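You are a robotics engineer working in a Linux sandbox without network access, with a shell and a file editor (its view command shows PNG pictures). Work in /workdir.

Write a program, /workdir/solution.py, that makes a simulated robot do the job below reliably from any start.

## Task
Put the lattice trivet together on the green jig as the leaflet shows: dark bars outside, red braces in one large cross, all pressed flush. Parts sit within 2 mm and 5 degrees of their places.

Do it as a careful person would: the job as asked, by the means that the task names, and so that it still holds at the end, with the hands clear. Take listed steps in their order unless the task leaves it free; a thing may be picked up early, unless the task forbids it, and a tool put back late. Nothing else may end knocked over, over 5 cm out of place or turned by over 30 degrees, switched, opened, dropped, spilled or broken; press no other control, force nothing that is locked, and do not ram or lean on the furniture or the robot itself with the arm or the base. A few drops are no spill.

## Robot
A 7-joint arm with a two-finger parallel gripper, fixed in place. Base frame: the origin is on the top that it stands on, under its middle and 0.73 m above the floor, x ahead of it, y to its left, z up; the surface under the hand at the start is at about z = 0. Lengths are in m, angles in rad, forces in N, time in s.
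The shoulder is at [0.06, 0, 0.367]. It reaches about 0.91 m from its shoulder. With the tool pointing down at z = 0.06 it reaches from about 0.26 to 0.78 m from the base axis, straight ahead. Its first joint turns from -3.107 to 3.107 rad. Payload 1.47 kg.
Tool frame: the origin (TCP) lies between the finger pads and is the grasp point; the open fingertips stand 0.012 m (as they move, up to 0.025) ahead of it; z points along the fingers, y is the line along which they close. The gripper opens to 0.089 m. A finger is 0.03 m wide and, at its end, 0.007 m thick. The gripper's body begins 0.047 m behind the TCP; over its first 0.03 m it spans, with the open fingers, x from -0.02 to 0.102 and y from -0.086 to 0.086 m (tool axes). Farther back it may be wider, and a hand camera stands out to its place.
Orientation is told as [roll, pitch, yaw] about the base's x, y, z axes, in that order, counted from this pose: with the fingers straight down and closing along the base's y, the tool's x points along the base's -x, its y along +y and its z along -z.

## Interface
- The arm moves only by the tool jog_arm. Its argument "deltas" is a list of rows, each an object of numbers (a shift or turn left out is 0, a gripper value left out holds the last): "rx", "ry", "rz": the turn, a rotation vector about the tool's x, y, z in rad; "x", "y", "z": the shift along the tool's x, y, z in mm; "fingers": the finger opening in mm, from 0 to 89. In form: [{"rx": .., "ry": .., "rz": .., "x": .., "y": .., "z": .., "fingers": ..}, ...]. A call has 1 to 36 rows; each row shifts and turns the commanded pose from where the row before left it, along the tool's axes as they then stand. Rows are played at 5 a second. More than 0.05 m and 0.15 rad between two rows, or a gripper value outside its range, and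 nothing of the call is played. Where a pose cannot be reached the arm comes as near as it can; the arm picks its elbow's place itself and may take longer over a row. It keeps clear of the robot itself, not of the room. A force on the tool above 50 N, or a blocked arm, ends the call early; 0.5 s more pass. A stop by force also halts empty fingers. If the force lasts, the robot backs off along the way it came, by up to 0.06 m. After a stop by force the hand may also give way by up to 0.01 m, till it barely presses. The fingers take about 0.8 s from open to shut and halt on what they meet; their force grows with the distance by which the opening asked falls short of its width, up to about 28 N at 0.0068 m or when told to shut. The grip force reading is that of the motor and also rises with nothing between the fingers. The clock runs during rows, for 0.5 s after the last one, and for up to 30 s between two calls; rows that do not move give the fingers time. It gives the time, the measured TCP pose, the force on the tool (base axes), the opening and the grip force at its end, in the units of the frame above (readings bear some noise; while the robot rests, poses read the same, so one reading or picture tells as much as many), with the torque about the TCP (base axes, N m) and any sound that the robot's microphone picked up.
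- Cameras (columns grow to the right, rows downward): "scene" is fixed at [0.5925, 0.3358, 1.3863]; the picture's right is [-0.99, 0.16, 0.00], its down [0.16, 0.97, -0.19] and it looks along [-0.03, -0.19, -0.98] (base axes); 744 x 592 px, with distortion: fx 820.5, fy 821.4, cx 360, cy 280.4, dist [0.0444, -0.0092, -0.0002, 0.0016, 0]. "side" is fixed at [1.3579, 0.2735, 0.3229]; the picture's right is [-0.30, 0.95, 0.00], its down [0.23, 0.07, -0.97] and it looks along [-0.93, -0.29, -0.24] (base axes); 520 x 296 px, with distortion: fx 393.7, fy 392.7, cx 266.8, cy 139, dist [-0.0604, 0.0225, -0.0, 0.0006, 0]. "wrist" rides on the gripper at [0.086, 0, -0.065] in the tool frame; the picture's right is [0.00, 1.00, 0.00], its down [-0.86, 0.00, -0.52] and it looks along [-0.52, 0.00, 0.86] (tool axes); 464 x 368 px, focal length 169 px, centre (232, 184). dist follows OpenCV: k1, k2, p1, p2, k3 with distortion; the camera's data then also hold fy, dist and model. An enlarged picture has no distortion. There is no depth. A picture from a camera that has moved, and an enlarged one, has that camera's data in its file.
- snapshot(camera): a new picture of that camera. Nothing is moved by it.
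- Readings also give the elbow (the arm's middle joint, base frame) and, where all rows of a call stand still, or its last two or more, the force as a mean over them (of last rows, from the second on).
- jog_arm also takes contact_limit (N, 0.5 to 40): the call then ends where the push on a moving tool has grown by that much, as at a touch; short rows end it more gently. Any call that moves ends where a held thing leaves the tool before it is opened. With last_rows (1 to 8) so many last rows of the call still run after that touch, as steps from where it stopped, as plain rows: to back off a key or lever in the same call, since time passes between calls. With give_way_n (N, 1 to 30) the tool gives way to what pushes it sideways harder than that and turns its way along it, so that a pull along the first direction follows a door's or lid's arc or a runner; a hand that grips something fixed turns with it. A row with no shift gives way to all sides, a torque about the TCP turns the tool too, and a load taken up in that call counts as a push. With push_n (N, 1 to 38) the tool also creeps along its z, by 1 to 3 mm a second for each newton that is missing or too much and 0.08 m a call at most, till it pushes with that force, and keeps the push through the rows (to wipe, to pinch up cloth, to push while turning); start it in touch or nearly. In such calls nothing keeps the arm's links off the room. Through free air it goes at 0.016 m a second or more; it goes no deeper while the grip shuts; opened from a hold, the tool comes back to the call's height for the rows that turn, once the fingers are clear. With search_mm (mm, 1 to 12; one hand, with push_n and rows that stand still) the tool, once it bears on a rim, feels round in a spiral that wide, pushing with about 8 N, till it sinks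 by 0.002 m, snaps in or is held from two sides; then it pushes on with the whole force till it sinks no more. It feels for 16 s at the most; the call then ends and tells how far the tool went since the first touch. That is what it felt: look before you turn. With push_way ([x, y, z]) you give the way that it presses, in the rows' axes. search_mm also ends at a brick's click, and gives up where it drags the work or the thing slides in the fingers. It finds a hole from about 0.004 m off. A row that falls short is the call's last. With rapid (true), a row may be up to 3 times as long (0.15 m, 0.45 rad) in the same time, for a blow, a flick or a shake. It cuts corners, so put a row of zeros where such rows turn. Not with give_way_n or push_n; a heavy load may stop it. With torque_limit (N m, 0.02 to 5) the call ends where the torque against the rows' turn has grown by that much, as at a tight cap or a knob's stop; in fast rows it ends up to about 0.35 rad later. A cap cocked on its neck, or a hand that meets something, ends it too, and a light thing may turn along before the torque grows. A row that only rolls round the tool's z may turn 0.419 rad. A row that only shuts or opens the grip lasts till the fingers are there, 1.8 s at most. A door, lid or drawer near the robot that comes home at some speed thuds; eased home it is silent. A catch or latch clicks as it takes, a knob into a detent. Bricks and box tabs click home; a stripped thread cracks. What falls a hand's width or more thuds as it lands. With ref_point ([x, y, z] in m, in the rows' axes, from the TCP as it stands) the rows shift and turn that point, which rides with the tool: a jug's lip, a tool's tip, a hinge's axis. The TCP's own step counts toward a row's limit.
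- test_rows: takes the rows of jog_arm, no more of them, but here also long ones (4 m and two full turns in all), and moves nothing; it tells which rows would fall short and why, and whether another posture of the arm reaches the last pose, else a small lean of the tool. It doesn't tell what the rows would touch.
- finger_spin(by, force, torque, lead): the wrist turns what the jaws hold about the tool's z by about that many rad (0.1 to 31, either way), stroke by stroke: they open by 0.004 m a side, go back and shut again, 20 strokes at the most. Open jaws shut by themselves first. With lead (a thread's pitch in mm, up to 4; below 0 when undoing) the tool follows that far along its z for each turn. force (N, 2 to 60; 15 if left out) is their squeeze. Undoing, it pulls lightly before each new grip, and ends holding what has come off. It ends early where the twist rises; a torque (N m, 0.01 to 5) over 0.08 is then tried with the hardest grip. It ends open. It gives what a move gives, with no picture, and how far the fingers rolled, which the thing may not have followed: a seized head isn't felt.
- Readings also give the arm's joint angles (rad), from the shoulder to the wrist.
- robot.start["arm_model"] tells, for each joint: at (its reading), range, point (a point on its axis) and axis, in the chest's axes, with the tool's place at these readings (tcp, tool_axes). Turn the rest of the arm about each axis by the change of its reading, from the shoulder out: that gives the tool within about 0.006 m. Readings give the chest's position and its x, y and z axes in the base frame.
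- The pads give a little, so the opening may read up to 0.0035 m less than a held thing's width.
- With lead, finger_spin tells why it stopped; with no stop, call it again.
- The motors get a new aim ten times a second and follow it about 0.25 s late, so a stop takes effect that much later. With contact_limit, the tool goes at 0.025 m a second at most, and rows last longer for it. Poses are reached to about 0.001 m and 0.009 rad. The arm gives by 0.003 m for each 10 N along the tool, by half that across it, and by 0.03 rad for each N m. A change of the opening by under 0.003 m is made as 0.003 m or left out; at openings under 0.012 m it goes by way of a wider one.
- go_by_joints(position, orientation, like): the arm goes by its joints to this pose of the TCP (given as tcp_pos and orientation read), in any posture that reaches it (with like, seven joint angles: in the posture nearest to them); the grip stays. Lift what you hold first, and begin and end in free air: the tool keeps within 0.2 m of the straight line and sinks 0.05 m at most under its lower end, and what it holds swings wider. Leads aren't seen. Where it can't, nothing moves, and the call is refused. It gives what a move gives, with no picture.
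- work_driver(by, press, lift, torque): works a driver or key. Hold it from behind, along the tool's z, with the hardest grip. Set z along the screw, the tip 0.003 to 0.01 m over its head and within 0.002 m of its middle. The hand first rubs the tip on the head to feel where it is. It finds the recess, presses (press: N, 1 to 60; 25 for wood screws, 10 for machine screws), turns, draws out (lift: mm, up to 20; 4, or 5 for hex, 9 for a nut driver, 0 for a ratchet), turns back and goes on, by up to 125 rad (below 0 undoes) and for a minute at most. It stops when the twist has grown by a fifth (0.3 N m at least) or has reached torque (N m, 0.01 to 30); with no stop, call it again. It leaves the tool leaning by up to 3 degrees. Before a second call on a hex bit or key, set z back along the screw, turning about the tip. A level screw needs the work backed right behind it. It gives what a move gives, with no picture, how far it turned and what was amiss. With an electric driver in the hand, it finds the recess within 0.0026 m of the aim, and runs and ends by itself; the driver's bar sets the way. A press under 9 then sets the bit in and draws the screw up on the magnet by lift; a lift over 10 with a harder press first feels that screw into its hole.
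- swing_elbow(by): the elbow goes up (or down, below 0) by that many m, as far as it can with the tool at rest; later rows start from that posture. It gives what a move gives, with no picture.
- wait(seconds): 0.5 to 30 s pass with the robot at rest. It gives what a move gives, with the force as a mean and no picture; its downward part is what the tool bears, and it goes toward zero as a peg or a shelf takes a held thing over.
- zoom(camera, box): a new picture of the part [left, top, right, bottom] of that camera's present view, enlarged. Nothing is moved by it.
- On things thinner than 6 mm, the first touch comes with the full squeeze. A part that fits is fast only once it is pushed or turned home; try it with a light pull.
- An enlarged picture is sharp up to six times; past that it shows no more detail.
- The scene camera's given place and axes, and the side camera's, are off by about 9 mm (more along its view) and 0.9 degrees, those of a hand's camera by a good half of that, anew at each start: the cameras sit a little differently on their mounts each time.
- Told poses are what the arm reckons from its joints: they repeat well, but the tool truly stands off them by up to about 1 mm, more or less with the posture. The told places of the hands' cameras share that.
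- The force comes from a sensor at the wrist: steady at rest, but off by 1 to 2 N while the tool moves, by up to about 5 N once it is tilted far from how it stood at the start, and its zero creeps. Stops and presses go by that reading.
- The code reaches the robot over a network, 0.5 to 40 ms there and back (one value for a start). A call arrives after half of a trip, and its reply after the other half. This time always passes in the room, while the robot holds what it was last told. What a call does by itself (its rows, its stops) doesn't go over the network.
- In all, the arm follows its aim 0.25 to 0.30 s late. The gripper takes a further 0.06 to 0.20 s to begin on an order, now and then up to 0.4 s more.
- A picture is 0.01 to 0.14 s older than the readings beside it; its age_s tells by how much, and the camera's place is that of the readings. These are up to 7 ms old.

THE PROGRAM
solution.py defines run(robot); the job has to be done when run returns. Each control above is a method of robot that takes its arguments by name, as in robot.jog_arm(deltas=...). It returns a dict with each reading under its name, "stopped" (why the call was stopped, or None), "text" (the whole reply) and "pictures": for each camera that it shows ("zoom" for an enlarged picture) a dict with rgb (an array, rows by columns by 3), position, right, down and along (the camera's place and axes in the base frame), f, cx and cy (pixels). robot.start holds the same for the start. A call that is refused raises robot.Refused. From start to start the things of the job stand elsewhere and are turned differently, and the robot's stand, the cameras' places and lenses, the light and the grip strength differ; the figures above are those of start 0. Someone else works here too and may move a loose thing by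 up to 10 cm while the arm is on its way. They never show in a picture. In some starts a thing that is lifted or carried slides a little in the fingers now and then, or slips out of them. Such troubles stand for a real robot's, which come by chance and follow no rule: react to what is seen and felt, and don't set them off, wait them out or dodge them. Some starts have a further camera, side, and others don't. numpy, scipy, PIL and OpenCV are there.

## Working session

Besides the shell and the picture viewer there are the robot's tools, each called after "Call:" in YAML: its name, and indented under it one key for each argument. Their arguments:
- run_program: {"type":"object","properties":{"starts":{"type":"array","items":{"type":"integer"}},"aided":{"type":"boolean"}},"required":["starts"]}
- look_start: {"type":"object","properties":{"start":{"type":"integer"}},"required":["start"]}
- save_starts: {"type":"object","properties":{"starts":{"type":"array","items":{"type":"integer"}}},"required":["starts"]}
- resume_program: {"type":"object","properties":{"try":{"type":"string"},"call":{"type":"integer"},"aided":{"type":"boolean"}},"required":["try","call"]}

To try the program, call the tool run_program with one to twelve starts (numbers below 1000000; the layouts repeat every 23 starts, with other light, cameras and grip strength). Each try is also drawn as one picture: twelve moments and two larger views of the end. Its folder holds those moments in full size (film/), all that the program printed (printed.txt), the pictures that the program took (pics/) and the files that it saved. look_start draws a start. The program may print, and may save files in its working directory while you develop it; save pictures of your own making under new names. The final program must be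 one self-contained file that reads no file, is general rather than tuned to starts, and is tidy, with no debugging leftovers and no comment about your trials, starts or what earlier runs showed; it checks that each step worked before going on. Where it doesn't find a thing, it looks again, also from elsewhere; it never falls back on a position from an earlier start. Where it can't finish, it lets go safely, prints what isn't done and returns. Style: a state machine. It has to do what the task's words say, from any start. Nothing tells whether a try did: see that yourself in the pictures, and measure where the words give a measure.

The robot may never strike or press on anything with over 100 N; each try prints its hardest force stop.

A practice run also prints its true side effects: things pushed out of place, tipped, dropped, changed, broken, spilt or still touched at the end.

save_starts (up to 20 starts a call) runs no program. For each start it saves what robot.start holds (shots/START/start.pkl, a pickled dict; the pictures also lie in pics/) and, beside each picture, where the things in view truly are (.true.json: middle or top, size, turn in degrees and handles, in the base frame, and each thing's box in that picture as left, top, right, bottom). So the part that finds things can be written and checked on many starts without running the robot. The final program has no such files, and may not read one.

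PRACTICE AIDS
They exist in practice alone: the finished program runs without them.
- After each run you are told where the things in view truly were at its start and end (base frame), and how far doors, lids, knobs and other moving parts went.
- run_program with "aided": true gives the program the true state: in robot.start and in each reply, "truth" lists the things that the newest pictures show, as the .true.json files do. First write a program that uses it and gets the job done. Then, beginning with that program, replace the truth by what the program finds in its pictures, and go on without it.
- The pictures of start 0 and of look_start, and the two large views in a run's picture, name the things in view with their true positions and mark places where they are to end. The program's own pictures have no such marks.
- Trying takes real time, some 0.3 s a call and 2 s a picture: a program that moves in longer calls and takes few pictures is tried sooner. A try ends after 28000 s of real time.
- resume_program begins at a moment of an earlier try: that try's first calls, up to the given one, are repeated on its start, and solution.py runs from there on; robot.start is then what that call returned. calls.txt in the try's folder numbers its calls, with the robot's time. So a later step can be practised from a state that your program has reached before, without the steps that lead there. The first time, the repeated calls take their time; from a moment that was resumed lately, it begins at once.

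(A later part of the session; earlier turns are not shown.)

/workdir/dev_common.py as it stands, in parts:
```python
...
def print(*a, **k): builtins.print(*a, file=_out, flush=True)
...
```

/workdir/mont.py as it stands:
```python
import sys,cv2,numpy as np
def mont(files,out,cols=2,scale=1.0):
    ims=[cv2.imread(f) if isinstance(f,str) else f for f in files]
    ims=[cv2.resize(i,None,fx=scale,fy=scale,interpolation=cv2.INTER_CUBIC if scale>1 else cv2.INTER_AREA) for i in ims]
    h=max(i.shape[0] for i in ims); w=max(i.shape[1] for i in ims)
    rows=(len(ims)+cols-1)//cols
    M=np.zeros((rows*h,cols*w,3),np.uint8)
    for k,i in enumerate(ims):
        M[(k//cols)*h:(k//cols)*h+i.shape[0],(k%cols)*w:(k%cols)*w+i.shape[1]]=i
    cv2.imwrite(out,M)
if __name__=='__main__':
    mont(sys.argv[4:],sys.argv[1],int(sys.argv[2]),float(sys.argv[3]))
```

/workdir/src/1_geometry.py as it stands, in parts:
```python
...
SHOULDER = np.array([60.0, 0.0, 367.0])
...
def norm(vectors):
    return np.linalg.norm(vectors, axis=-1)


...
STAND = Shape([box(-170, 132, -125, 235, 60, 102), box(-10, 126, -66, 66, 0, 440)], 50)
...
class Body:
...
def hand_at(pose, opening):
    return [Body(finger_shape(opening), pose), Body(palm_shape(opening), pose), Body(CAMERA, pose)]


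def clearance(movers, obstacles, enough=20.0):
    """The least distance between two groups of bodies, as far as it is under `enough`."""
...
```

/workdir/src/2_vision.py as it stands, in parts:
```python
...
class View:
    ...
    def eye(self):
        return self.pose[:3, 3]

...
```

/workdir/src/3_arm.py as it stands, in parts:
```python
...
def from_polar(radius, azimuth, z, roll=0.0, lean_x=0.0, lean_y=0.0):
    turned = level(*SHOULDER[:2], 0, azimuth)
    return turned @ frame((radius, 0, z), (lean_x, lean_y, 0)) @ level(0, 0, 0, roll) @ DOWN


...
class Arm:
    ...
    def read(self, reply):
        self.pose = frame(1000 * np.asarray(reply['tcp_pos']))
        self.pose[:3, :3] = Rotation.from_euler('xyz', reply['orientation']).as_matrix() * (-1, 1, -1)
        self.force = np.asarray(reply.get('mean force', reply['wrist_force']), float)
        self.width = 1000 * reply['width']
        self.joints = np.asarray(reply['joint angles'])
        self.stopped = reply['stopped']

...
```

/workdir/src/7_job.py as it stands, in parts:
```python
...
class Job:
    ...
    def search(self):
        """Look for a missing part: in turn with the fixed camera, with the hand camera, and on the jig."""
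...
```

```bash
cd /workdir && awk '/STATE search 5/{f=1} f' runs/028_start46/log.txt | head -62 | cut -c1-260
```

```text
STATE search 5
   #308 jog n21  [ 289.2 -190.6  351. ] F [0.1, 0.0, 0.1] w 24.0 M [0.0, 0.02, -0.01] q [-1.4 -0.7  0.5  2.5  0.4  1.3 -0.4] t 446.2  {'mean force': [-0.11, 0.13, 0.2]}
STATE choose 5
CHECKPOINT 312
STATE inspect 5
   #314 jog n18  [181.2 212.7  95.7] F [0.2, 0.3, 0.7] w 24.0 M [0.0, -0.02, 0.01] q [ 0.   0.2  0.9  2.7 -0.1  0.7  1.8] t 452.1  {'mean force': [0.09, 0.5, 0.54]}
    refit light 0.68 0.043 1.0 [3.286 0.837 0.168]
    id dark [175.8 124.2   5.2] [0.158 0.178 0.023 0.262]
STATE choose 5
   #319 jog n15  [421.5   2.8 349.5] F [0.1, 0.2, 0.1] w 24.0 M [-0.02, 0.01, -0.01] q [-0.3 -0.4  0.3  2.3  0.1  1.2 -0.1] t 457.1  {'mean force': [0.03, -0.05, 0.37]}
CHECKPOINT 319
STATE take 5
   #320 test would fall short: row 18 (row 18: the arm would meet the robot's body; short by 0.004 m and 0.0 rad; no clear posture reaches the last pose from here; it does with the tool turned by [-0.192, 0.157, 0
   #321 test would fall short: row 20 (row 20: the arm would meet the robot's body; short by 0.004 m and 0.0 rad; no clear posture reaches the last pose from here; it does with the tool turned by [-0.035, 0.262, 0
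   #323 jog n25  [199.2  40.9  65.7] F [0.4, 0.0, 0.3] w 19.8 M [0.02, 0.04, -0.02] q [ 1.5 -0.3 -1.6  3.1 -1.   0.4  2.3] t 465.6  {'mean force': [0.57, 0.18, 0.13]}
    grasp [137.954   0.286  31.841  -1.734   0.031   0.189] 20 [-86.     -4.049  23.903]
    refit dark 0.78 0.045 1.0 [0.339 1.09  0.159]
   #326 jog n12  [195.1  40.4  48.1] F [0.1, -0.2, 0.4] w 19.8 M [0.03, 0.01, -0.02] q [ 1.9 -0.3 -2.2  3.1 -1.3  0.3  2.6] t 468.8  {'mean force': [0.13, -0.11, 0.25]}
   #327 jog n10 {'contact_limit': 6} [192.   39.9  31.8] F [0.2, -0.1, 0.3] w 19.8 M [0.02, 0.04, -0.02] q [ 2.  -0.5 -2.3  3.  -1.6  0.4  2.7] t 471.4  {'mean force': [0.32, -0.22, 0.31]}
   #328 jog n1  [192.   39.9  31.7] F [0.2, -0.2, 0.4] w 12.2 M [0.01, 0.01, -0.01] q [ 2.  -0.5 -2.3  3.  -1.6  0.4  2.7] t 472.6  {'mean force': [0.23, -0.19, 0.72]}
   #329 jog n7  [192.   39.2  61.8] F [0.3, 0.0, 0.0] w 12.2 M [-0.02, 0.03, -0.01] q [ 1.5 -0.2 -1.7  3.1 -1.   0.3  2.3] t 474.6  {'mean force': [0.33, 0.12, 0.1]}
    held SLID far 0.54 0.87 11.17 ends 1.0 [-80.353  -0.079  24.289] d [ 5.735 -0.079  0.679] [  1.397 106.581   6.632]
STATE insert 5
STATE set_down 5
   #333 jog n36  [395.   61.8  69.9] F [0.1, 0.1, -0.1] w 12.2 M [-0.03, 0.02, -0.02] q [ 2.3 -0.4 -2.3  2.6 -1.   0.3  2.8] t 483.6  
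   #334 jog n11  [327.   80.7  44.2] F [-0.1, -0.3, -0.2] w 12.2 M [0.02, 0.0, -0.02] q [ 2.7 -0.4 -2.8  2.8 -1.3  0.   3. ] t 486.4  {'mean force': [0.06, -0.46, -0.37]}
    held same  0.85 0.87 -0.55 ends 1.0 [-78.949   0.065  23.001] d [ 1.404  0.144 -1.288] [0.307 7.354 0.84 ]
   #337 jog n1  [327.   80.7  44.2] F [-0.1, -0.3, -0.3] w 12.2 M [0.03, -0.01, -0.02] q [ 2.7 -0.4 -2.8  2.8 -1.3  0.   3. ] t 487.6  
   #338 jog n15 {'contact_limit': 4} [326.1  80.5  31.5] F [0.6, -0.3, 1.0] w 12.2 M [0.01, 0.03, -0.01] q [ 3.  -0.4 -2.7  2.9  0.7 -0.2  1.5] t 491.8 stopped in row 8: touch 
    down 7.5423527386531966
   #339 jog n3  [327.1  80.7  56.4] F [0.2, -0.2, 0.0] w 12.2 M [0.0, 0.04, -0.02] q [ 3.1 -0.2 -2.7  2.9  0.7 -0.   1.5] t 493.0  {'mean force': [-0.16, -0.07, 0.12]}
Setback: the place on the bench is not free.
STATE recover 5
   #341 jog n25  [421.    1.8 349. ] F [0.1, 0.0, 0.0] w 12.2 M [0.0, -0.01, -0.02] q [ 2.5  0.5 -2.6  2.3  0.3  1.2 -0.2] t 498.6  {'mean force': [0.05, -0.12, 0.17]}
Setback: the arm cannot change its posture (it found no way there; nothing moved).
STATE recover 5
   #344 jog n4  [420.    1.1 350.6] F [0.2, 0.1, 0.0] w 12.2 M [-0.02, 0.02, -0.01] q [ 2.5  0.5 -2.6  2.4  0.3  1.2 -0.3] t 500.0  {'mean force': [0.15, 0.05, 0.0]}
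Setback: the arm cannot change its posture (it found no way there; nothing moved).
STATE recover 5
   #347 jog n3  [420.    1.1 350.6] F [0.1, 0.1, -0.1] w 12.2 M [-0.02, 0.0, -0.01] q [ 2.5  0.5 -2.6  2.4  0.3  1.2 -0.3] t 501.3  {'mean force': [0.15, 0.09, -0.04]}
Setback: the arm cannot change its posture (it found no way there; nothing moved).
STATE recover 5
   #350 jog n3  [420.    1.  350.6] F [0.1, 0.1, 0.0] w 12.2 M [-0.02, 0.0, -0.01] q [ 2.5  0.5 -2.6  2.4  0.3  1.2 -0.3] t 502.5  {'mean force': [0.13, 0.09, -0.05]}
Setback: the arm cannot change its posture (it found no way there; nothing moved).
STATE recover 5
   #353 jog n3  [420.    1.1 350.6] F [0.1, 0.2, -0.2] w 12.2 M [-0.03, 0.0, -0.02] q [ 2.5  0.5 -2.6  2.4  0.3  1.2 -0.3] t 503.8  {'mean force': [0.13, 0.1, -0.03]}
Setback: the arm cannot change its posture (it found no way there; nothing moved).
STATE recover 5
   #356 jog n3  [420.    1.1 350.6] F [0.1, 0.0, -0.1] w 12.2 M [0.0, 0.01, -0.02] q [ 2.5  0.5 -2.6  2.4  0.3  1.2 -0.3] t 505.0  {'mean force': [0.13, 0.1, -0.05]}
Setback: the arm cannot change its posture (it found no way there; nothing moved).
STATE recover 5
   #359 jog n3  [420.    1.1 350.6] F [0.2, 0.2, 0.0] w 12.2 M [-0.02, 0.02, -0.02] q [ 2.5  0.5 -2.6  2.4  0.3  1.2 -0.3] t 506.2  {'mean force': [0.13, 0.09, -0.07]}
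Setback: the arm cannot change its posture (it found no way there; nothing moved).
STATE recover 5
   #362 jog n3  [420.    1.1 350.6] F [0.1, 0.0, 0.0] w 12.2 M [0.0, 0.0, -0.02] q [ 2.5  0.5 -2.6  2.4  0.3  1.2 -0.3] t 507.5  {'mean force': [0.14, 0.07, -0.03]}
Setback: the arm cannot change its posture (it found no way there; nothing moved).
STATE recover 5
   #365 jog n3  [420.    1.1 350.6] F [0.1, 0.1, -0.1] w 12.2 M [-0.02, 0.0, -0.02] q [ 2.5  0.5 -2.6  2.4  0.3  1.2 -0.3] t 508.7  {'mean force': [0.14, 0.07, -0.03]}
Setback: the arm cannot change its posture (it found no way there; nothing moved).
STATE recover 5
   #368 jog n3  [420.    1.  350.6] F [0.1, 0.0, -0.1] w 12.2 M [0.0, 0.0, -0.02] q [ 2.5  0.5 -2.6  2.4  0.3  1.2 -0.3] t 510.0  {'mean force': [0.17, 0.06, -0.02]}
Setback: the arm cannot change its posture (it found no way there; nothing moved).
```

```bash
cd /workdir && awk '/STATE take 5/{f=1} f' runs/028_start50/log.txt | head -45 | cut -c1-300; awk '/STATE take 5/{f=1} f' runs/028_start50/log.txt | grep " test " | head -390 | cut -d' ' -f6- | sed 's/[0-9]\+/N/g' | cut -c1-170 | sort | uniq -c | sort -rn | head
```

```text
STATE take 5
   #376 jog n31  [196.4  16.   61.3] F [-0.1, 0.4, 0.1] w 23.9 M [-0.04, -0.01, 0.02] q [-0.2 -0.   0.3  3.1  0.1  0.3  1.6] t 525.5  {'mean force': [-0.19, 0.6, 0.04]}
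    grasp [127.      0.099  30.847  -1.603   0.009   0.286] 24 [-3.    -5.855 22.894]
    refit dark 0.85 0.006 1.0 [ 0.399 -0.524  0.284]
   #379 jog n11  [191.3  11.7  47. ] F [-0.4, 0.5, 0.3] w 23.9 M [-0.07, -0.05, 0.02] q [-0.2  0.1  0.2  3.1 -0.2  0.2  1.7] t 528.6  {'mean force': [-0.3, 0.47, 0.24]}
   #380 jog n10 {'contact_limit': 6} [186.9  11.6  33.5] F [-0.4, 0.5, 0.4] w 23.9 M [-0.06, -0.06, 0.02] q [-0.   0.2  0.   3.1 -0.3  0.1  1.8] t 531.1  {'mean force': [-0.36, 0.48, 0.26]}
   #381 jog n1  [187.1  11.6  33.7] F [-0.2, 0.8, 1.7] w 12.7 M [-0.09, -0.02, -0.01] q [-0.   0.2  0.   3.1 -0.3  0.1  1.8] t 532.3  {'mean force': [-0.34, 0.4, 1.04]}
   #382 jog n7  [187.8  11.9  64. ] F [-0.3, 0.5, 0.0] w 12.7 M [-0.07, -0.04, 0.02] q [ 0.1 -0.  -0.   3.2  0.   0.3  1.6] t 534.8  {'mean force': [-0.4, 0.47, 0.02]}
    held same  0.68 0.73 0.25 ends 0.88 [-4.948 -0.184 21.172] d [-1.477 -0.184 -4.98 ] [  0.05   53.348 -13.769]
STATE insert 5
   #385 test would fall short: row 1, 2 (row 1: joint 4 at its end (1 is at the shoulder); short by 0.008 m and 0.0 rad; another posture of the arm reaches the last pose)
   #386 test would fall short: row 1 (row 1: joint 4 at its end (1 is at the shoulder); short by 0.008 m and 0.0 rad; another posture of the arm reaches the last pose)
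   #387 test would fall short: row 1, 2, 3, 4, 5, 6 (row 1: joint 4 at its end (1 is at the shoulder); short by 0.014 m and 0.0 rad; another posture of the arm reaches the last pose)
   #388 test would fall short: row 1, 2, 3, 4 (row 1: joint 4 at its end (1 is at the shoulder); short by 0.014 m and 0.0 rad; another posture of the arm reaches the last pose)
   #389 test would fall short: row 1, 2, 3 (row 1: joint 4 at its end (1 is at the shoulder); short by 0.014 m and 0.0 rad; another posture of the arm reaches the last pose)
   #390 test would fall short: row 1, 2, 3, 4, 5, 6, 7, 8, 9 (row 1: joint 4 at its end (1 is at the shoulder); short by 0.016 m and 0.0 rad; another posture of the arm reaches the last pose)
   #391 test would fall short: row 1, 2, 3, 4, 5, 6 (row 1: joint 4 at its end (1 is at the shoulder); short by 0.016 m and 0.0 rad; another posture of the arm reaches the last pose)
   #392 test would fall short: row 1, 2, 3, 4, 5, 6 (row 1: joint 4 at its end (1 is at the shoulder); short by 0.016 m and 0.0 rad; another posture of the arm reaches the last pose)
   #393 test would fall short: row 1, 2, 3, 4, 5, 6, 7, 8, 9, 10, 11, 12, 13 (row 1: joint 4 at its end (1 is at the shoulder); short by 0.016 m and 0.0 rad; another posture of the arm reaches the last pose)
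   #394 test would fall short: row 1, 2, 3, 4, 5, 6, 7, 8 (row 1: joint 4 at its end (1 is at the shoulder); short by 0.016 m and 0.0 rad; another posture of the arm reaches the last pose)
   #395 test would fall short: row 1, 2, 3, 4, 5, 6, 7 (row 1: joint 4 at its end (1 is at the shoulder); short by 0.016 m and 0.0 rad; another posture of the arm reaches the last pose)
   #396 test would fall short: row 1, 2, 3, 4, 5, 6, 7, 8, 9, 10, 11, 12, 13, 14 (row 1: joint 4 at its end (1 is at the shoulder); short by 0.016 m and 0.0 rad; another posture of the arm reaches the last pose)
   #397 test would fall short: row 1, 2, 3, 4, 5, 6, 7, 8, 9, 10 (row 1: joint 4 at its end (1 is at the shoulder); short by 0.016 m and 0.0 rad; another posture of the arm reaches the last pose)
   #398 test would fall short: row 1, 2, 3, 4, 5, 6, 7, 8, 9 (row 1: joint 4 at its end (1 is at the shoulder); short by 0.016 m and 0.0 rad; another posture of the arm reaches the last pose)
   #399 test would fall short: row 1 (row 1: joint 4 at its end (1 is at the shoulder); short by 0.008 m and 0.0 rad; another posture of the arm reaches the last pose)
   #400 test would fall short: row 1 (row 1: joint 4 at its end (1 is at the shoulder); short by 0.008 m and 0.0 rad; another posture of the arm reaches the last pose)
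   #401 test would fall short: row 1 (row 1: joint 4 at its end (1 is at the shoulder); short by 0.008 m and 0.0 rad; another posture of the arm reaches the last pose)
   #402 test would fall short: row 1 (row 1: joint 4 at its end (1 is at the shoulder); short by 0.008 m and 0.0 rad; another posture of the arm reaches the last pose)
   #403 test would fall short: row 1, 2, 3, 4 (row 1: joint 4 at its end (1 is at the shoulder); short by 0.014 m and 0.0 rad; another posture of the arm reaches the last pose)
   #404 test would fall short: row 1, 2, 3, 4 (row 1: joint 4 at its end (1 is at the shoulder); short by 0.014 m and 0.0 rad; another posture of the arm reaches the last pose)
   #405 test would fall short: row 1, 2, 3, 4 (row 1: joint 4 at its end (1 is at the shoulder); short by 0.014 m and 0.0 rad; another posture of the arm reaches the last pose)
   #406 test would fall short: row 1, 2, 3, 4 (row 1: joint 4 at its end (1 is at the shoulder); short by 0.014 m and 0.0 rad; another posture of the arm reaches the last pose)
   #407 test would fall short: row 1, 2, 3, 4, 5, 6, 7, 8 (row 1: joint 4 at its end (1 is at the shoulder); short by 0.016 m and 0.0 rad; another posture of the arm reaches the last pose)
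   #408 test would fall short: row 1, 2, 3, 4, 5, 6, 7, 8 (row 1: joint 4 at its end (1 is at the shoulder); short by 0.016 m and 0.0 rad; another posture of the arm reaches the last pose)
   #409 test would fall short: row 1, 2, 3, 4, 5, 6, 7, 8 (row 1: joint 4 at its end (1 is at the shoulder); short by 0.016 m and 0.0 rad; another posture of the arm reaches the last pose)
   #410 test would fall short: row 1, 2, 3, 4, 5, 6 (row 1: joint 4 at its end (1 is at the shoulder); short by 0.016 m and 0.0 rad; another posture of the arm reaches the last pose)
   #411 test would fall short: row 1, 2, 3, 4, 5, 6, 7, 8, 9, 10 (row 1: joint 4 at its end (1 is at the shoulder); short by 0.016 m and 0.0 rad; another posture of the arm reaches the last pose)
   #412 test would fall short: row 1, 2, 3, 4, 5, 6, 7, 8, 9, 10 (row 1: joint 4 at its end (1 is at the shoulder); short by 0.016 m and 0.0 rad; another posture of the arm reaches the last pose)
   #413 test would fall short: row 1, 2, 3, 4, 5, 6, 7, 8, 9, 10 (row 1: joint 4 at its end (1 is at the shoulder); short by 0.016 m and 0.0 rad; another posture of the arm reaches the last pose)
   #414 test would fall short: row 1, 2, 3, 4, 5, 6, 7, 8 (row 1: joint 4 at its end (1 is at the shoulder); short by 0.016 m and 0.0 rad; another posture of the arm reaches the last pose)
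   #415 test would fall short: row 1, 2, 3, 4, 5, 6, 7, 8, 9, 10, 11, 12 (row 1: joint 4 at its end (1 is at the shoulder); short by 0.016 m and 0.0 rad; another posture of the arm reaches the last pose)
   #416 test would fall short: row 1, 2, 3, 4, 5, 6, 7, 8, 9, 10, 11 (row 1: joint 4 at its end (1 is at the shoulder); short by 0.016 m and 0.0 rad; another posture of the arm reaches the last pose)
   #417 test would fall short: row 1, 2, 3, 4, 5, 6, 7, 8, 9, 10, 11 (row 1: joint 4 at its end (1 is at the shoulder); short by 0.016 m and 0.0 rad; another posture of the arm reaches the last pose)
   #418 test would fall short: row 1, 2, 3, 4, 5, 6, 7, 8, 9, 10 (row 1: joint 4 at its end (1 is at the shoulder); short by 0.016 m and 0.0 rad; another posture of the arm reaches the last pose)
STATE set_down 5
     50 would fall short: row N (row N: joint N at its end (N is at the shoulder); short by N.N m and N.N rad; another posture of the arm reaches the last pose)
     48 would fall short: row N, N, N, N (row N: joint N at its end (N is at the shoulder); short by N.N m and N.N rad; another posture of the arm reaches the last pose)
     46 would fall short: row N, N, N, N, N, N, N, N (row N: joint N at its end (N is at the shoulder); short by N.N m and N.N rad; another posture of the arm reaches the last po
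     44 would fall short: row N, N, N, N, N, N (row N: joint N at its end (N is at the shoulder); short by N.N m and N.N rad; another posture of the arm reaches the last pose)
     40 would fall short: row N, N, N, N, N, N, N, N, N, N (row N: joint N at its end (N is at the shoulder); short by N.N m and N.N rad; another posture of the arm reaches the l
     37 would fall short: row N, N, N, N, N, N, N, N, N (row N: joint N at its end (N is at the shoulder); short by N.N m and N.N rad; another posture of the arm reaches the last
     30 would fall short: row N, N, N, N, N, N, N (row N: joint N at its end (N is at the shoulder); short by N.N m and N.N rad; another posture of the arm reaches the last pose)
     24 would fall short: row N, N, N (row N: joint N at its end (N is at the shoulder); short by N.N m and N.N rad; another posture of the arm reaches the last pose)
     20 would fall short: row N, N, N, N, N (row N: joint N at its end (N is at the shoulder); short by N.N m and N.N rad; another posture of the arm reaches the last pose)
     16 would fall short: row N, N (row N: joint N at its end (N is at the shoulder); short by N.N m and N.N rad; another posture of the arm reaches the last pose)
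```

View /workdir/runs/028_start46/film.png

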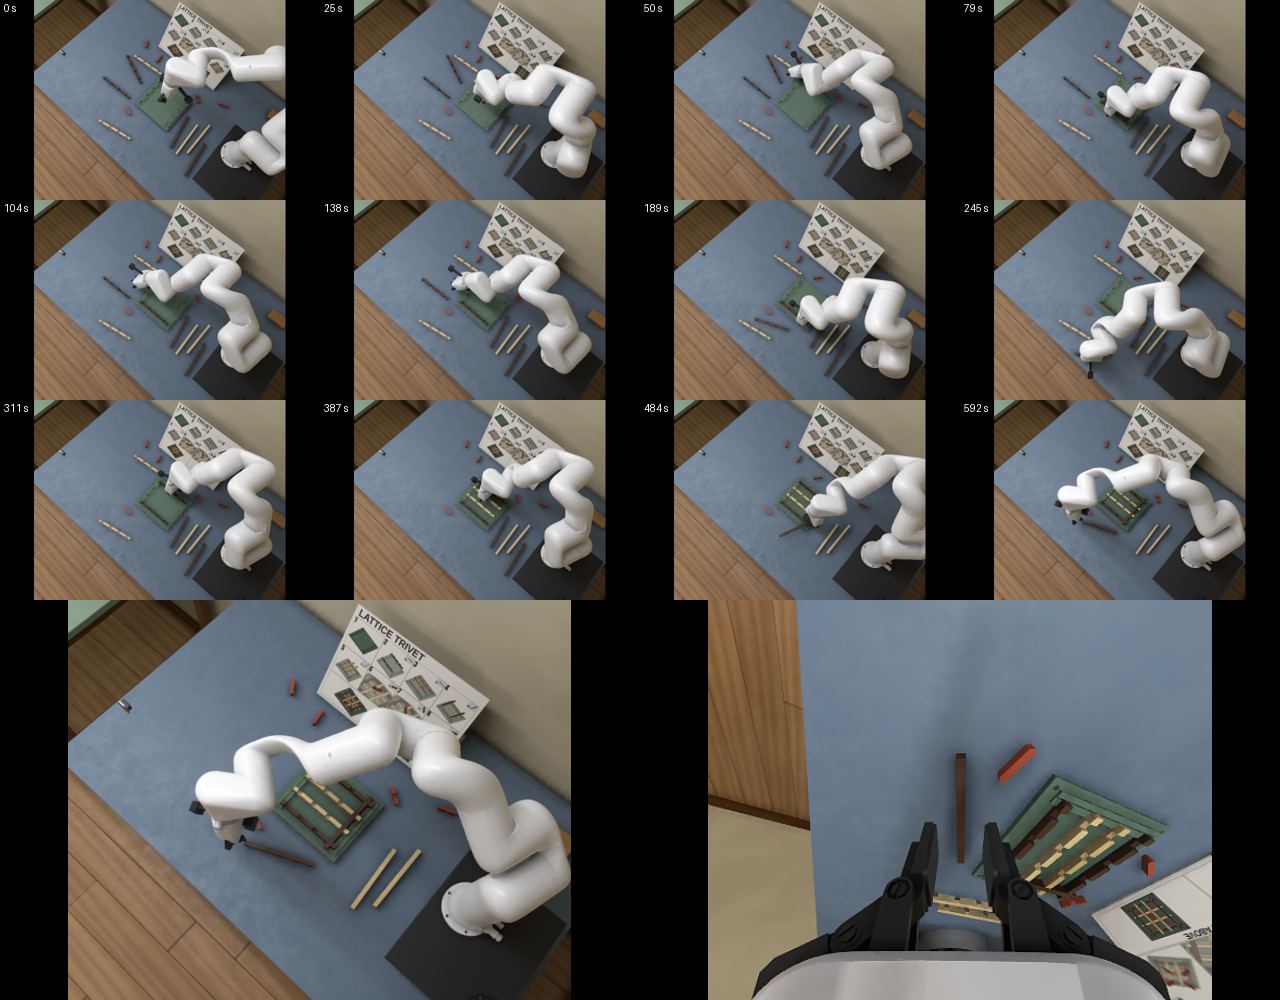

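View /workdir/runs/028_start50/film.png

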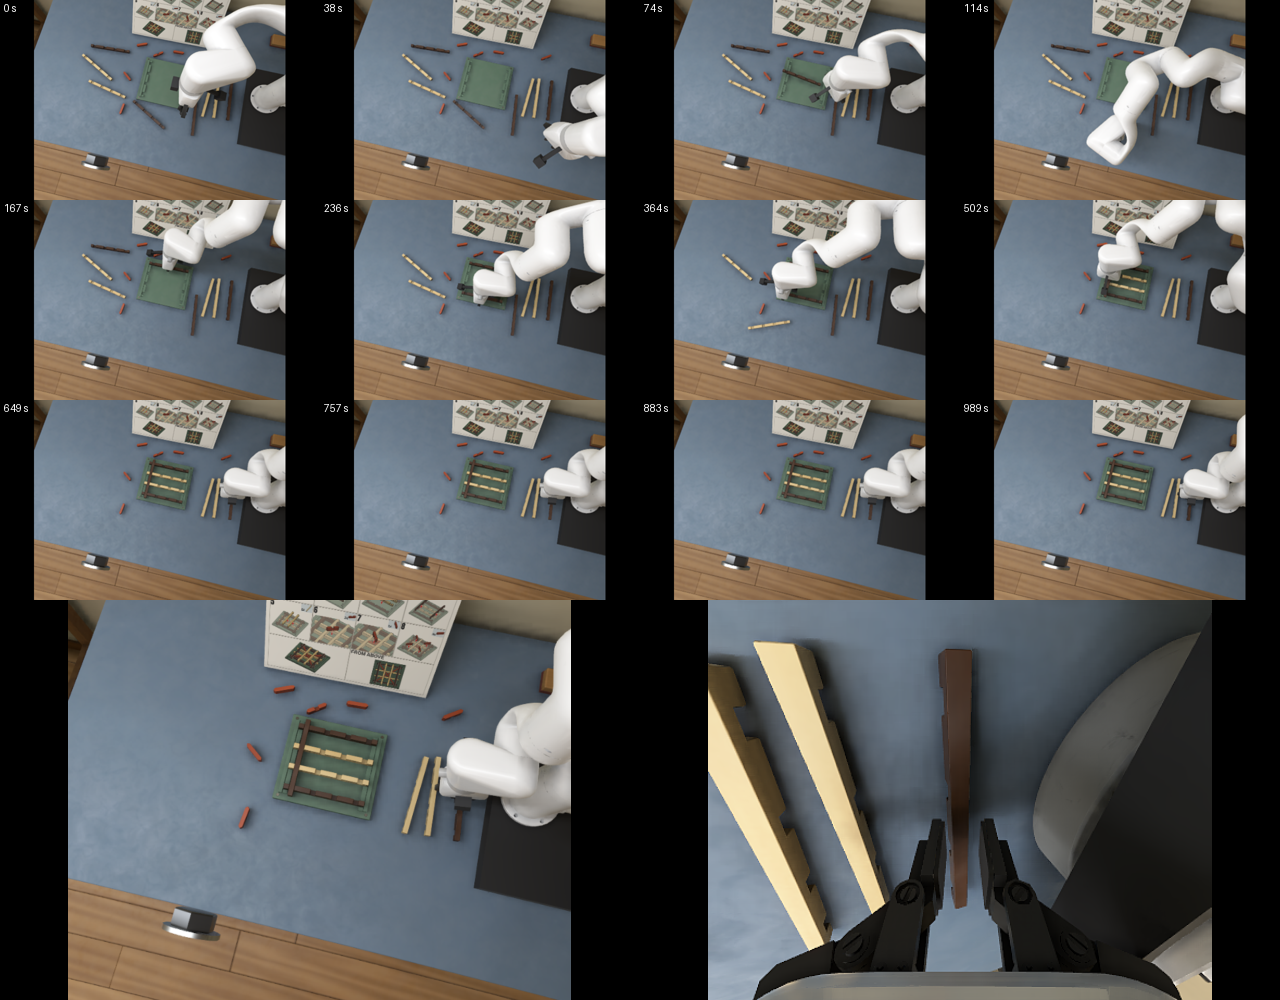

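```bash
cd /workdir && cat > t17.py <<'EOF'
exec(open('lib.py').read())
import re
for d in sorted(glob.glob('runs/0[12][0-9]_*')):
    if d<'runs/017': continue
    try: L=open(d+'/log.txt').read().split('\n')
    except: continue
    for i,l in enumerate(L):
        if l.startswith('    grasp ['):
            p=np.array(l[l.index('[')+1:l.index(']')].split(),float)
            if p[0]<235:
                pose=from_polar(*p); axis=pose[:3,2]; o=(pose[:3,3]-SHOULDER)*(1,1,0); o-=axis*(o@axis); w=pose[:3,3]-247*axis-76*o/norm(o)
                out='';qs=[]
                for m in L[i+1:i+16]:
                    if m.startswith('Setback'): out=m[9:50];break
                    if m.startswith('STATE'): break
                    q=re.search(r'q \[(.*?)\]',m)
                    if q: qs.append(q.group(1))
                c=clearance(hand_at(pose,22),[Body(STAND,np.eye(4))],60)
                print(d[5:],p.round(2),'wd %d stand %d'%(norm(w-SHOULDER),c),l[l.rindex('[')+1:].split()[0],'q',' '.join(qs[1].split()) if len(qs)>1 else '',out)
EOF
python3 t17.py
```

```text
017_start25 [216.5    0.07  31.14  -0.7    0.     0.  ] wd 166 stand 60 -3. q -0. 0.3 0.1 3. 0.2 -0.2 0.6 
017_start26 [181.44   0.76  29.25  -2.23   0.12   0.15] wd 168 stand 5 -3. q 0.3 0.3 0.4 3. 0.3 -0. 1.9 
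017_start26 [219.17   0.33  33.23   1.26  -0.     0.  ] wd 167 stand 60 3. q -0.3 0.4 0.2 2.8 -1.8 0.1 0.1 
017_start26 [188.76   0.35  33.36   1.22  -0.     0.  ] wd 142 stand 41 52. q -0.4 0.4 0.3 2.9 -2.1 0.1 0.4 
017_start26 [156.11  -0.71  32.08   0.19  -0.02   0.13] wd 138 stand 9 -18.841 q 1.5 -0.3 -2.6 3. -1.6 0.2 1. 
017_start27 [126.97   0.09  30.4   -1.6    0.01   0.28] wd 146 stand 7 -3. q  the part is not where it was.
017_start27 [128.4    0.18  30.24  -1.69   0.04   0.28] wd 147 stand 6 -70. q 0.1 0.2 0.1 3.1 0. 0.1 1.6 
017_start27 [227.6    0.12  33.22   1.36  -0.     0.  ] wd 174 stand 60 3. q -0.4 0.4 0.2 2.8 -1.7 0.1 -0. 
017_start27 [188.86   0.24  33.28   1.37   0.    -0.  ] wd 142 stand 46 26. q -0.5 0.4 0.3 2.9 -2. 0.1 0.2 
017_start29 [214.53   0.02  31.35  -0.82   0.     0.  ] wd 164 stand 60 -3. q  the part is not where it was.
017_start29 [187.22   0.34  31.3   -1.13   0.     0.  ] wd 142 stand 38 -26. q 1.8 -0.8 -2.1 3. -1.9 0.7 2.3 
017_start29 [220.17  -0.78  34.96   0.93   0.    -0.  ] wd 167 stand 22 -0. q -0.7 0.3 -0.2 3. -0.3 -0.2 -0.7 
017_start29 [194.35   0.8   34.86  -1.36   0.     0.  ] wd 145 stand 10 -0. q 0.2 0.3 0.2 2.8 -2. 0.1 3. 
017_start34 [190.22   0.35  34.     1.22   0.    -0.  ] wd 142 stand 42 3. q -0.3 0.4 0.3 2.8 -2. 0.1 0.4 
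017_start46 [160.55   0.66  30.83   1.03   0.15   0.24] wd 171 stand 6 -26. q 0.1 0.3 0.4 3. 0.1 0.1 -1.3 the part has slipped out of the fingers.
017_start46 [203.26   0.85  29.94   0.97   0.11   0.16] wd 188 stand 6 26. q 0.4 0.3 0.3 3. -0.2 0. -1. 
020_start49 [181.87   0.74  29.74  -2.2    0.11   0.15] wd 169 stand 7 -3. q 0.4 0.3 0.4 3. 0.8 0. 1.5 
020_start49 [219.24   0.32  33.97   1.28   0.    -0.  ] wd 167 stand 60 3. q -0.3 0.4 0.3 2.8 -1.8 0.1 0.1 
020_start49 [189.19   0.34  33.94   1.24   0.    -0.  ] wd 142 stand 41 52. q 0.8 0.4 -0.7 3.1 -0.8 -0.3 -0.6 
020_start49 [155.49  -0.72  32.84   0.2   -0.03   0.13] wd 136 stand 10 -18.841 q 0.7 -0.8 -2.1 3. -1.7 0.8 0.9 
020_start51 [217.62  -0.44  31.13  -1.12   0.     0.  ] wd 167 stand 60 -3. q -0.5 0.3 0.1 3. 0.2 -0.2 1. 
020_start54 [161.07   0.53  29.79   0.72  -0.01   0.16] wd 149 stand 8 88.473 q 0.5 0.3 -0.3 3. -1. -0. 0. 
020_start54 [195.79   0.07  33.43   1.49   0.    -0.  ] wd 147 stand 58 3. q 0.3 0.3 -0.4 3.1 -0.5 -0.3 -1.2 
020_start54 [192.53  -0.72  34.84   0.52  -0.     0.  ] wd 144 stand 22 0. q -0.5 0.3 -0.4 3.1 -0.4 -0.3 -0.2 
020_start55 [192.09   0.22  33.15   0.42   0.    -0.  ] wd 144 stand 40 52. q 1.7 -0.7 -2.1 2.9 -1.9 0.6 0.8 
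020_start55 [197.44  -0.64  32.97   1.48   0.    -0.  ] wd 149 stand 22 3. q -0.4 0.3 -0.4 3.1 -0.4 -0.3 -1.1 the fingers met something on their way do
020_start55 [192.28  -0.16  32.36   0.92  -0.38  -0.08] wd 172 stand 47 92.007 q 0.4 0.3 -0.4 2.9 -1.7 0.3 1. 
020_start55 [190.79  -0.52  33.24   1.28   0.    -0.  ] wd 143 stand 27 26. q 0.1 0.5 -0.8 3. -1. -0.4 -0.4 
021_start48 [216.72   0.07  31.14  -0.72   0.     0.  ] wd 166 stand 60 -3. q -0.1 0.3 0.2 3. 0.3 -0.2 0.5 
021_start50 [127.85   0.15  31.67   1.49   0.02   0.28] wd 146 stand 6 3. q 0.2 0.2 0. 3.1 0.3 0.1 -1.7 the fingers met something on their way do
021_start50 [127.48   0.1   31.67  -1.6    0.01   0.29] wd 146 stand 7 -3. q -0.2 0.2 0.1 3.1 -0.5 0.1 1.9 the fingers met something on their way do
021_start50 [128.78  -0.08  31.66  -1.42  -0.04   0.28] wd 147 stand 8 -26. q 0. 0.2 -0.1 3.1 -0.3 0.1 1.7 the fingers met something on their way do
021_start50 [128.66  -0.08  31.67   1.72  -0.04   0.28] wd 146 stand 8 -26. q 0.4 0.2 -0.2 3.1 0.7 0.1 -2.1 
021_start50 [228.16   0.13  33.73   1.37   0.     0.  ] wd 174 stand 60 3. q 0.4 0.4 -0.5 2.9 -1. -0.2 -0.6 
021_start50 [188.9    0.24  34.26   1.38   0.     0.  ] wd 141 stand 46 26. q -0.3 0.3 0.2 2.8 -2.1 0.1 0.3 
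021_start54 [161.68   0.55  29.59   0.7   -0.17   0.2 ] wd 166 stand 4 90.988 q  the part is not where it was.
021_start54 [181.36  -1.22  31.55  -0.72   0.09   0.1 ] wd 155 stand 9 -88.655 q -1.2 0.3 0.2 2.9 1.4 0. -0.5 
021_start54 [193.06  -1.16  33.33  -0.55  -0.     0.  ] wd 145 stand 16 -86. q -0.8 0.3 -0.4 3.1 -0.5 -0.3 0.9 
021_start54 [196.03   0.07  33.85   1.49  -0.     0.  ] wd 147 stand 58 3. q 1.6 0.6 -1. 2.9 1.9 0.6 -2.7 
021_start54 [192.58  -0.72  34.84   0.52  -0.     0.  ] wd 144 stand 22 0. q 0.9 0.7 -1. 2.9 1.9 0.6 -1.7 
021_start55 [192.06   0.22  33.15   0.42   0.     0.  ] wd 144 stand 40 52. q -0.2 0.4 0.1 2.8 -2.1 0. 1.3 
021_start55 [197.43  -0.64  33.15   1.48   0.     0.  ] wd 149 stand 22 3. q -0.5 0.3 -0.2 3.1 -0.2 -0.3 -1.3 
021_start55 [194.08  -0.2   33.29   1.     0.    -0.  ] wd 146 stand 48 86. q 1.3 0.6 -1. 2.9 1.9 0.5 -2.3 
021_start55 [219.44  -1.67  34.67   0.87  -0.     0.  ] wd 166 stand 27 -0. q -1.8 0.3 0.3 3. 0.4 -0.2 -1.2 
021_start57 [197.82   0.46  34.01   1.1   -0.    -0.  ] wd 148 stand 40 26. q 0.1 0.4 0. 2.8 -2.1 0. 0.7 
023_start49 [185.62   0.76  32.28   0.91   0.12   0.15] wd 171 stand 7 3. q 0.4 0.3 0.4 3. 0.6 0.1 -1.5 
023_start49 [219.03   0.32  34.26   1.28  -0.    -0.  ] wd 166 stand 60 3. q 0.3 0.3 0. 3. 0. -0.2 -1.3 
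023_start49 [189.03   0.34  34.16   1.24  -0.     0.  ] wd 141 stand 41 52. q 2. 0.7 -1. 2.9 1.9 0.6 -2.4 
023_start49 [155.66  -0.72  32.95   0.2   -0.03   0.13] wd 136 stand 10 -18.841 q 1.5 -0.3 -2.6 3. -1.6 0.2 1. 
023_start50 [127.32   0.15  31.11   1.49   0.02   0.28] wd 146 stand 6 3. q 0.3 0.2 0. 3.1 0.5 0.1 -1.8 the fingers met something on their way do
023_start50 [128.69  -0.08  31.67  -1.42  -0.04   0.28] wd 147 stand 8 -26. q -0.2 0.2 -0. 3.1 -0.6 0.1 1.9 
023_start50 [228.13   0.13  33.79   1.37   0.    -0.  ] wd 174 stand 60 3. q 0.4 0.4 -0.5 3. -0.8 -0.2 -0.7 
023_start50 [188.8    0.24  34.24   1.38   0.    -0.  ] wd 141 stand 46 26. q -0.2 0.3 0.1 2.8 -2.1 0. 0.4 
023_start52 [214.69   0.02  31.27  -0.81   0.     0.  ] wd 164 stand 60 -3. q 0.1 0.3 -0.1 3.1 -0.2 -0.2 0.9 
023_start55 [208.46   0.26  33.14   0.39   0.    -0.  ] wd 158 stand 60 70. q 0.2 0.3 0.1 3.1 0.1 -0.2 -0.5 
023_start55 [197.22  -0.64  33.13   1.48   0.     0.  ] wd 149 stand 22 3. q -0.6 0.3 -0. 3.1 -0. -0.3 -1.5 
023_start55 [194.18  -0.2   33.24   1.     0.    -0.  ] wd 146 stand 48 86. q 0.2 0.4 -0.6 3.1 -0.8 -0.3 -0.4 
023_start55 [219.39  -1.68  34.65   0.87  -0.     0.  ] wd 166 stand 26 0. q -1.9 0.3 0.5 3. 0.7 -0.2 -1.4 
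023_start57 [188.88   0.35  33.92   1.22  -0.    -0.  ] wd 141 stand 40 3. q -0.1 0.3 0.1 2.8 -2.2 0. 0.6 
023_start58 [206.83  -0.25  31.25  -0.67   0.    -0.  ] wd 157 stand 60 -52. q -0.6 0.4 0. 2.8 -2. 0. 2.4 
028_start46 [137.95   0.29  31.84  -1.73   0.03   0.19] wd 135 stand 5 -86. q 2. -0.5 -2.3 3. -1.6 0.4 2.7 
028_start48 [216.67   0.07  31.15  -0.72   0.     0.  ] wd 166 stand 60 -3. q  the part is not where it was.
028_start48 [187.84   0.14  30.7   -0.8   -0.    -0.  ] wd 143 stand 45 -52. q 1.5 -0.9 -2.1 3. -1.9 0.8 1.9 
028_start50 [127.     0.1   30.85  -1.6    0.01   0.29] wd 146 stand 6 -3. q -0. 0.2 0. 3.1 -0.3 0.1 1.8 
028_start51 [217.84  -0.44  31.12  -1.12   0.    -0.  ] wd 167 stand 60 -3. q -0.2 0.4 -0.4 3. -0.6 -0.2 1.6 
028_start52 [210.97   0.03  31.44   2.32   0.     0.  ] wd 161 stand 47 3. q 0. 0.3 0.1 3.1 0.1 -0.2 -2.4 
028_start52 [219.04  -0.78  35.01   0.94   0.     0.  ] wd 166 stand 23 0. q -0.9 0.3 0.1 3. 0.2 -0.2 -1.1 
028_start52 [195.35   0.79  34.8   -1.34   0.    -0.  ] wd 146 stand 12 0. q 1.4 0.5 -0.8 3. -1.1 -0.4 2.2 
028_start54 [160.99   0.53  30.84   0.72  -0.01   0.16] wd 149 stand 8 88.581 q 0.6 0.3 -0.1 3.1 -0.2 -0.1 -0.6 
028_start54 [195.73   0.07  33.88   1.49   0.     0.  ] wd 147 stand 58 3. q 1.7 0.7 -1. 2.9 1.8 0.6 -2.7 
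028_start54 [192.14  -0.73  34.8    0.52  -0.     0.  ] wd 144 stand 22 0. q 0.8 -0.7 -2.1 2.9 -1.9 0.6 0.7 
028_start55 [192.19   0.22  33.1    0.42   0.     0.  ] wd 145 stand 40 52. q 0.1 0.3 0.1 3.1 0.1 -0.3 -0.5 
028_start55 [197.04  -0.64  33.16   1.48   0.     0.  ] wd 148 stand 22 3. q -0. 0.5 -0.8 3. -1.1 -0.4 -0.6 
028_start55 [194.12  -0.2   33.09   1.    -0.     0.  ] wd 146 stand 48 86. q 0.3 0.4 -0.8 3. -1. -0.4 -0.2 
028_start55 [219.57  -1.68  34.57   0.87  -0.     0.  ] wd 167 stand 26 0. q -1.8 0.3 0.3 3. 0.4 -0.2 -1.2 
028_start57 [188.9    0.35  33.67   1.22  -0.    -0.  ] wd 142 stand 40 3. q 2. 0.7 -1. 2.9 1.9 0.6 -2.4 
```

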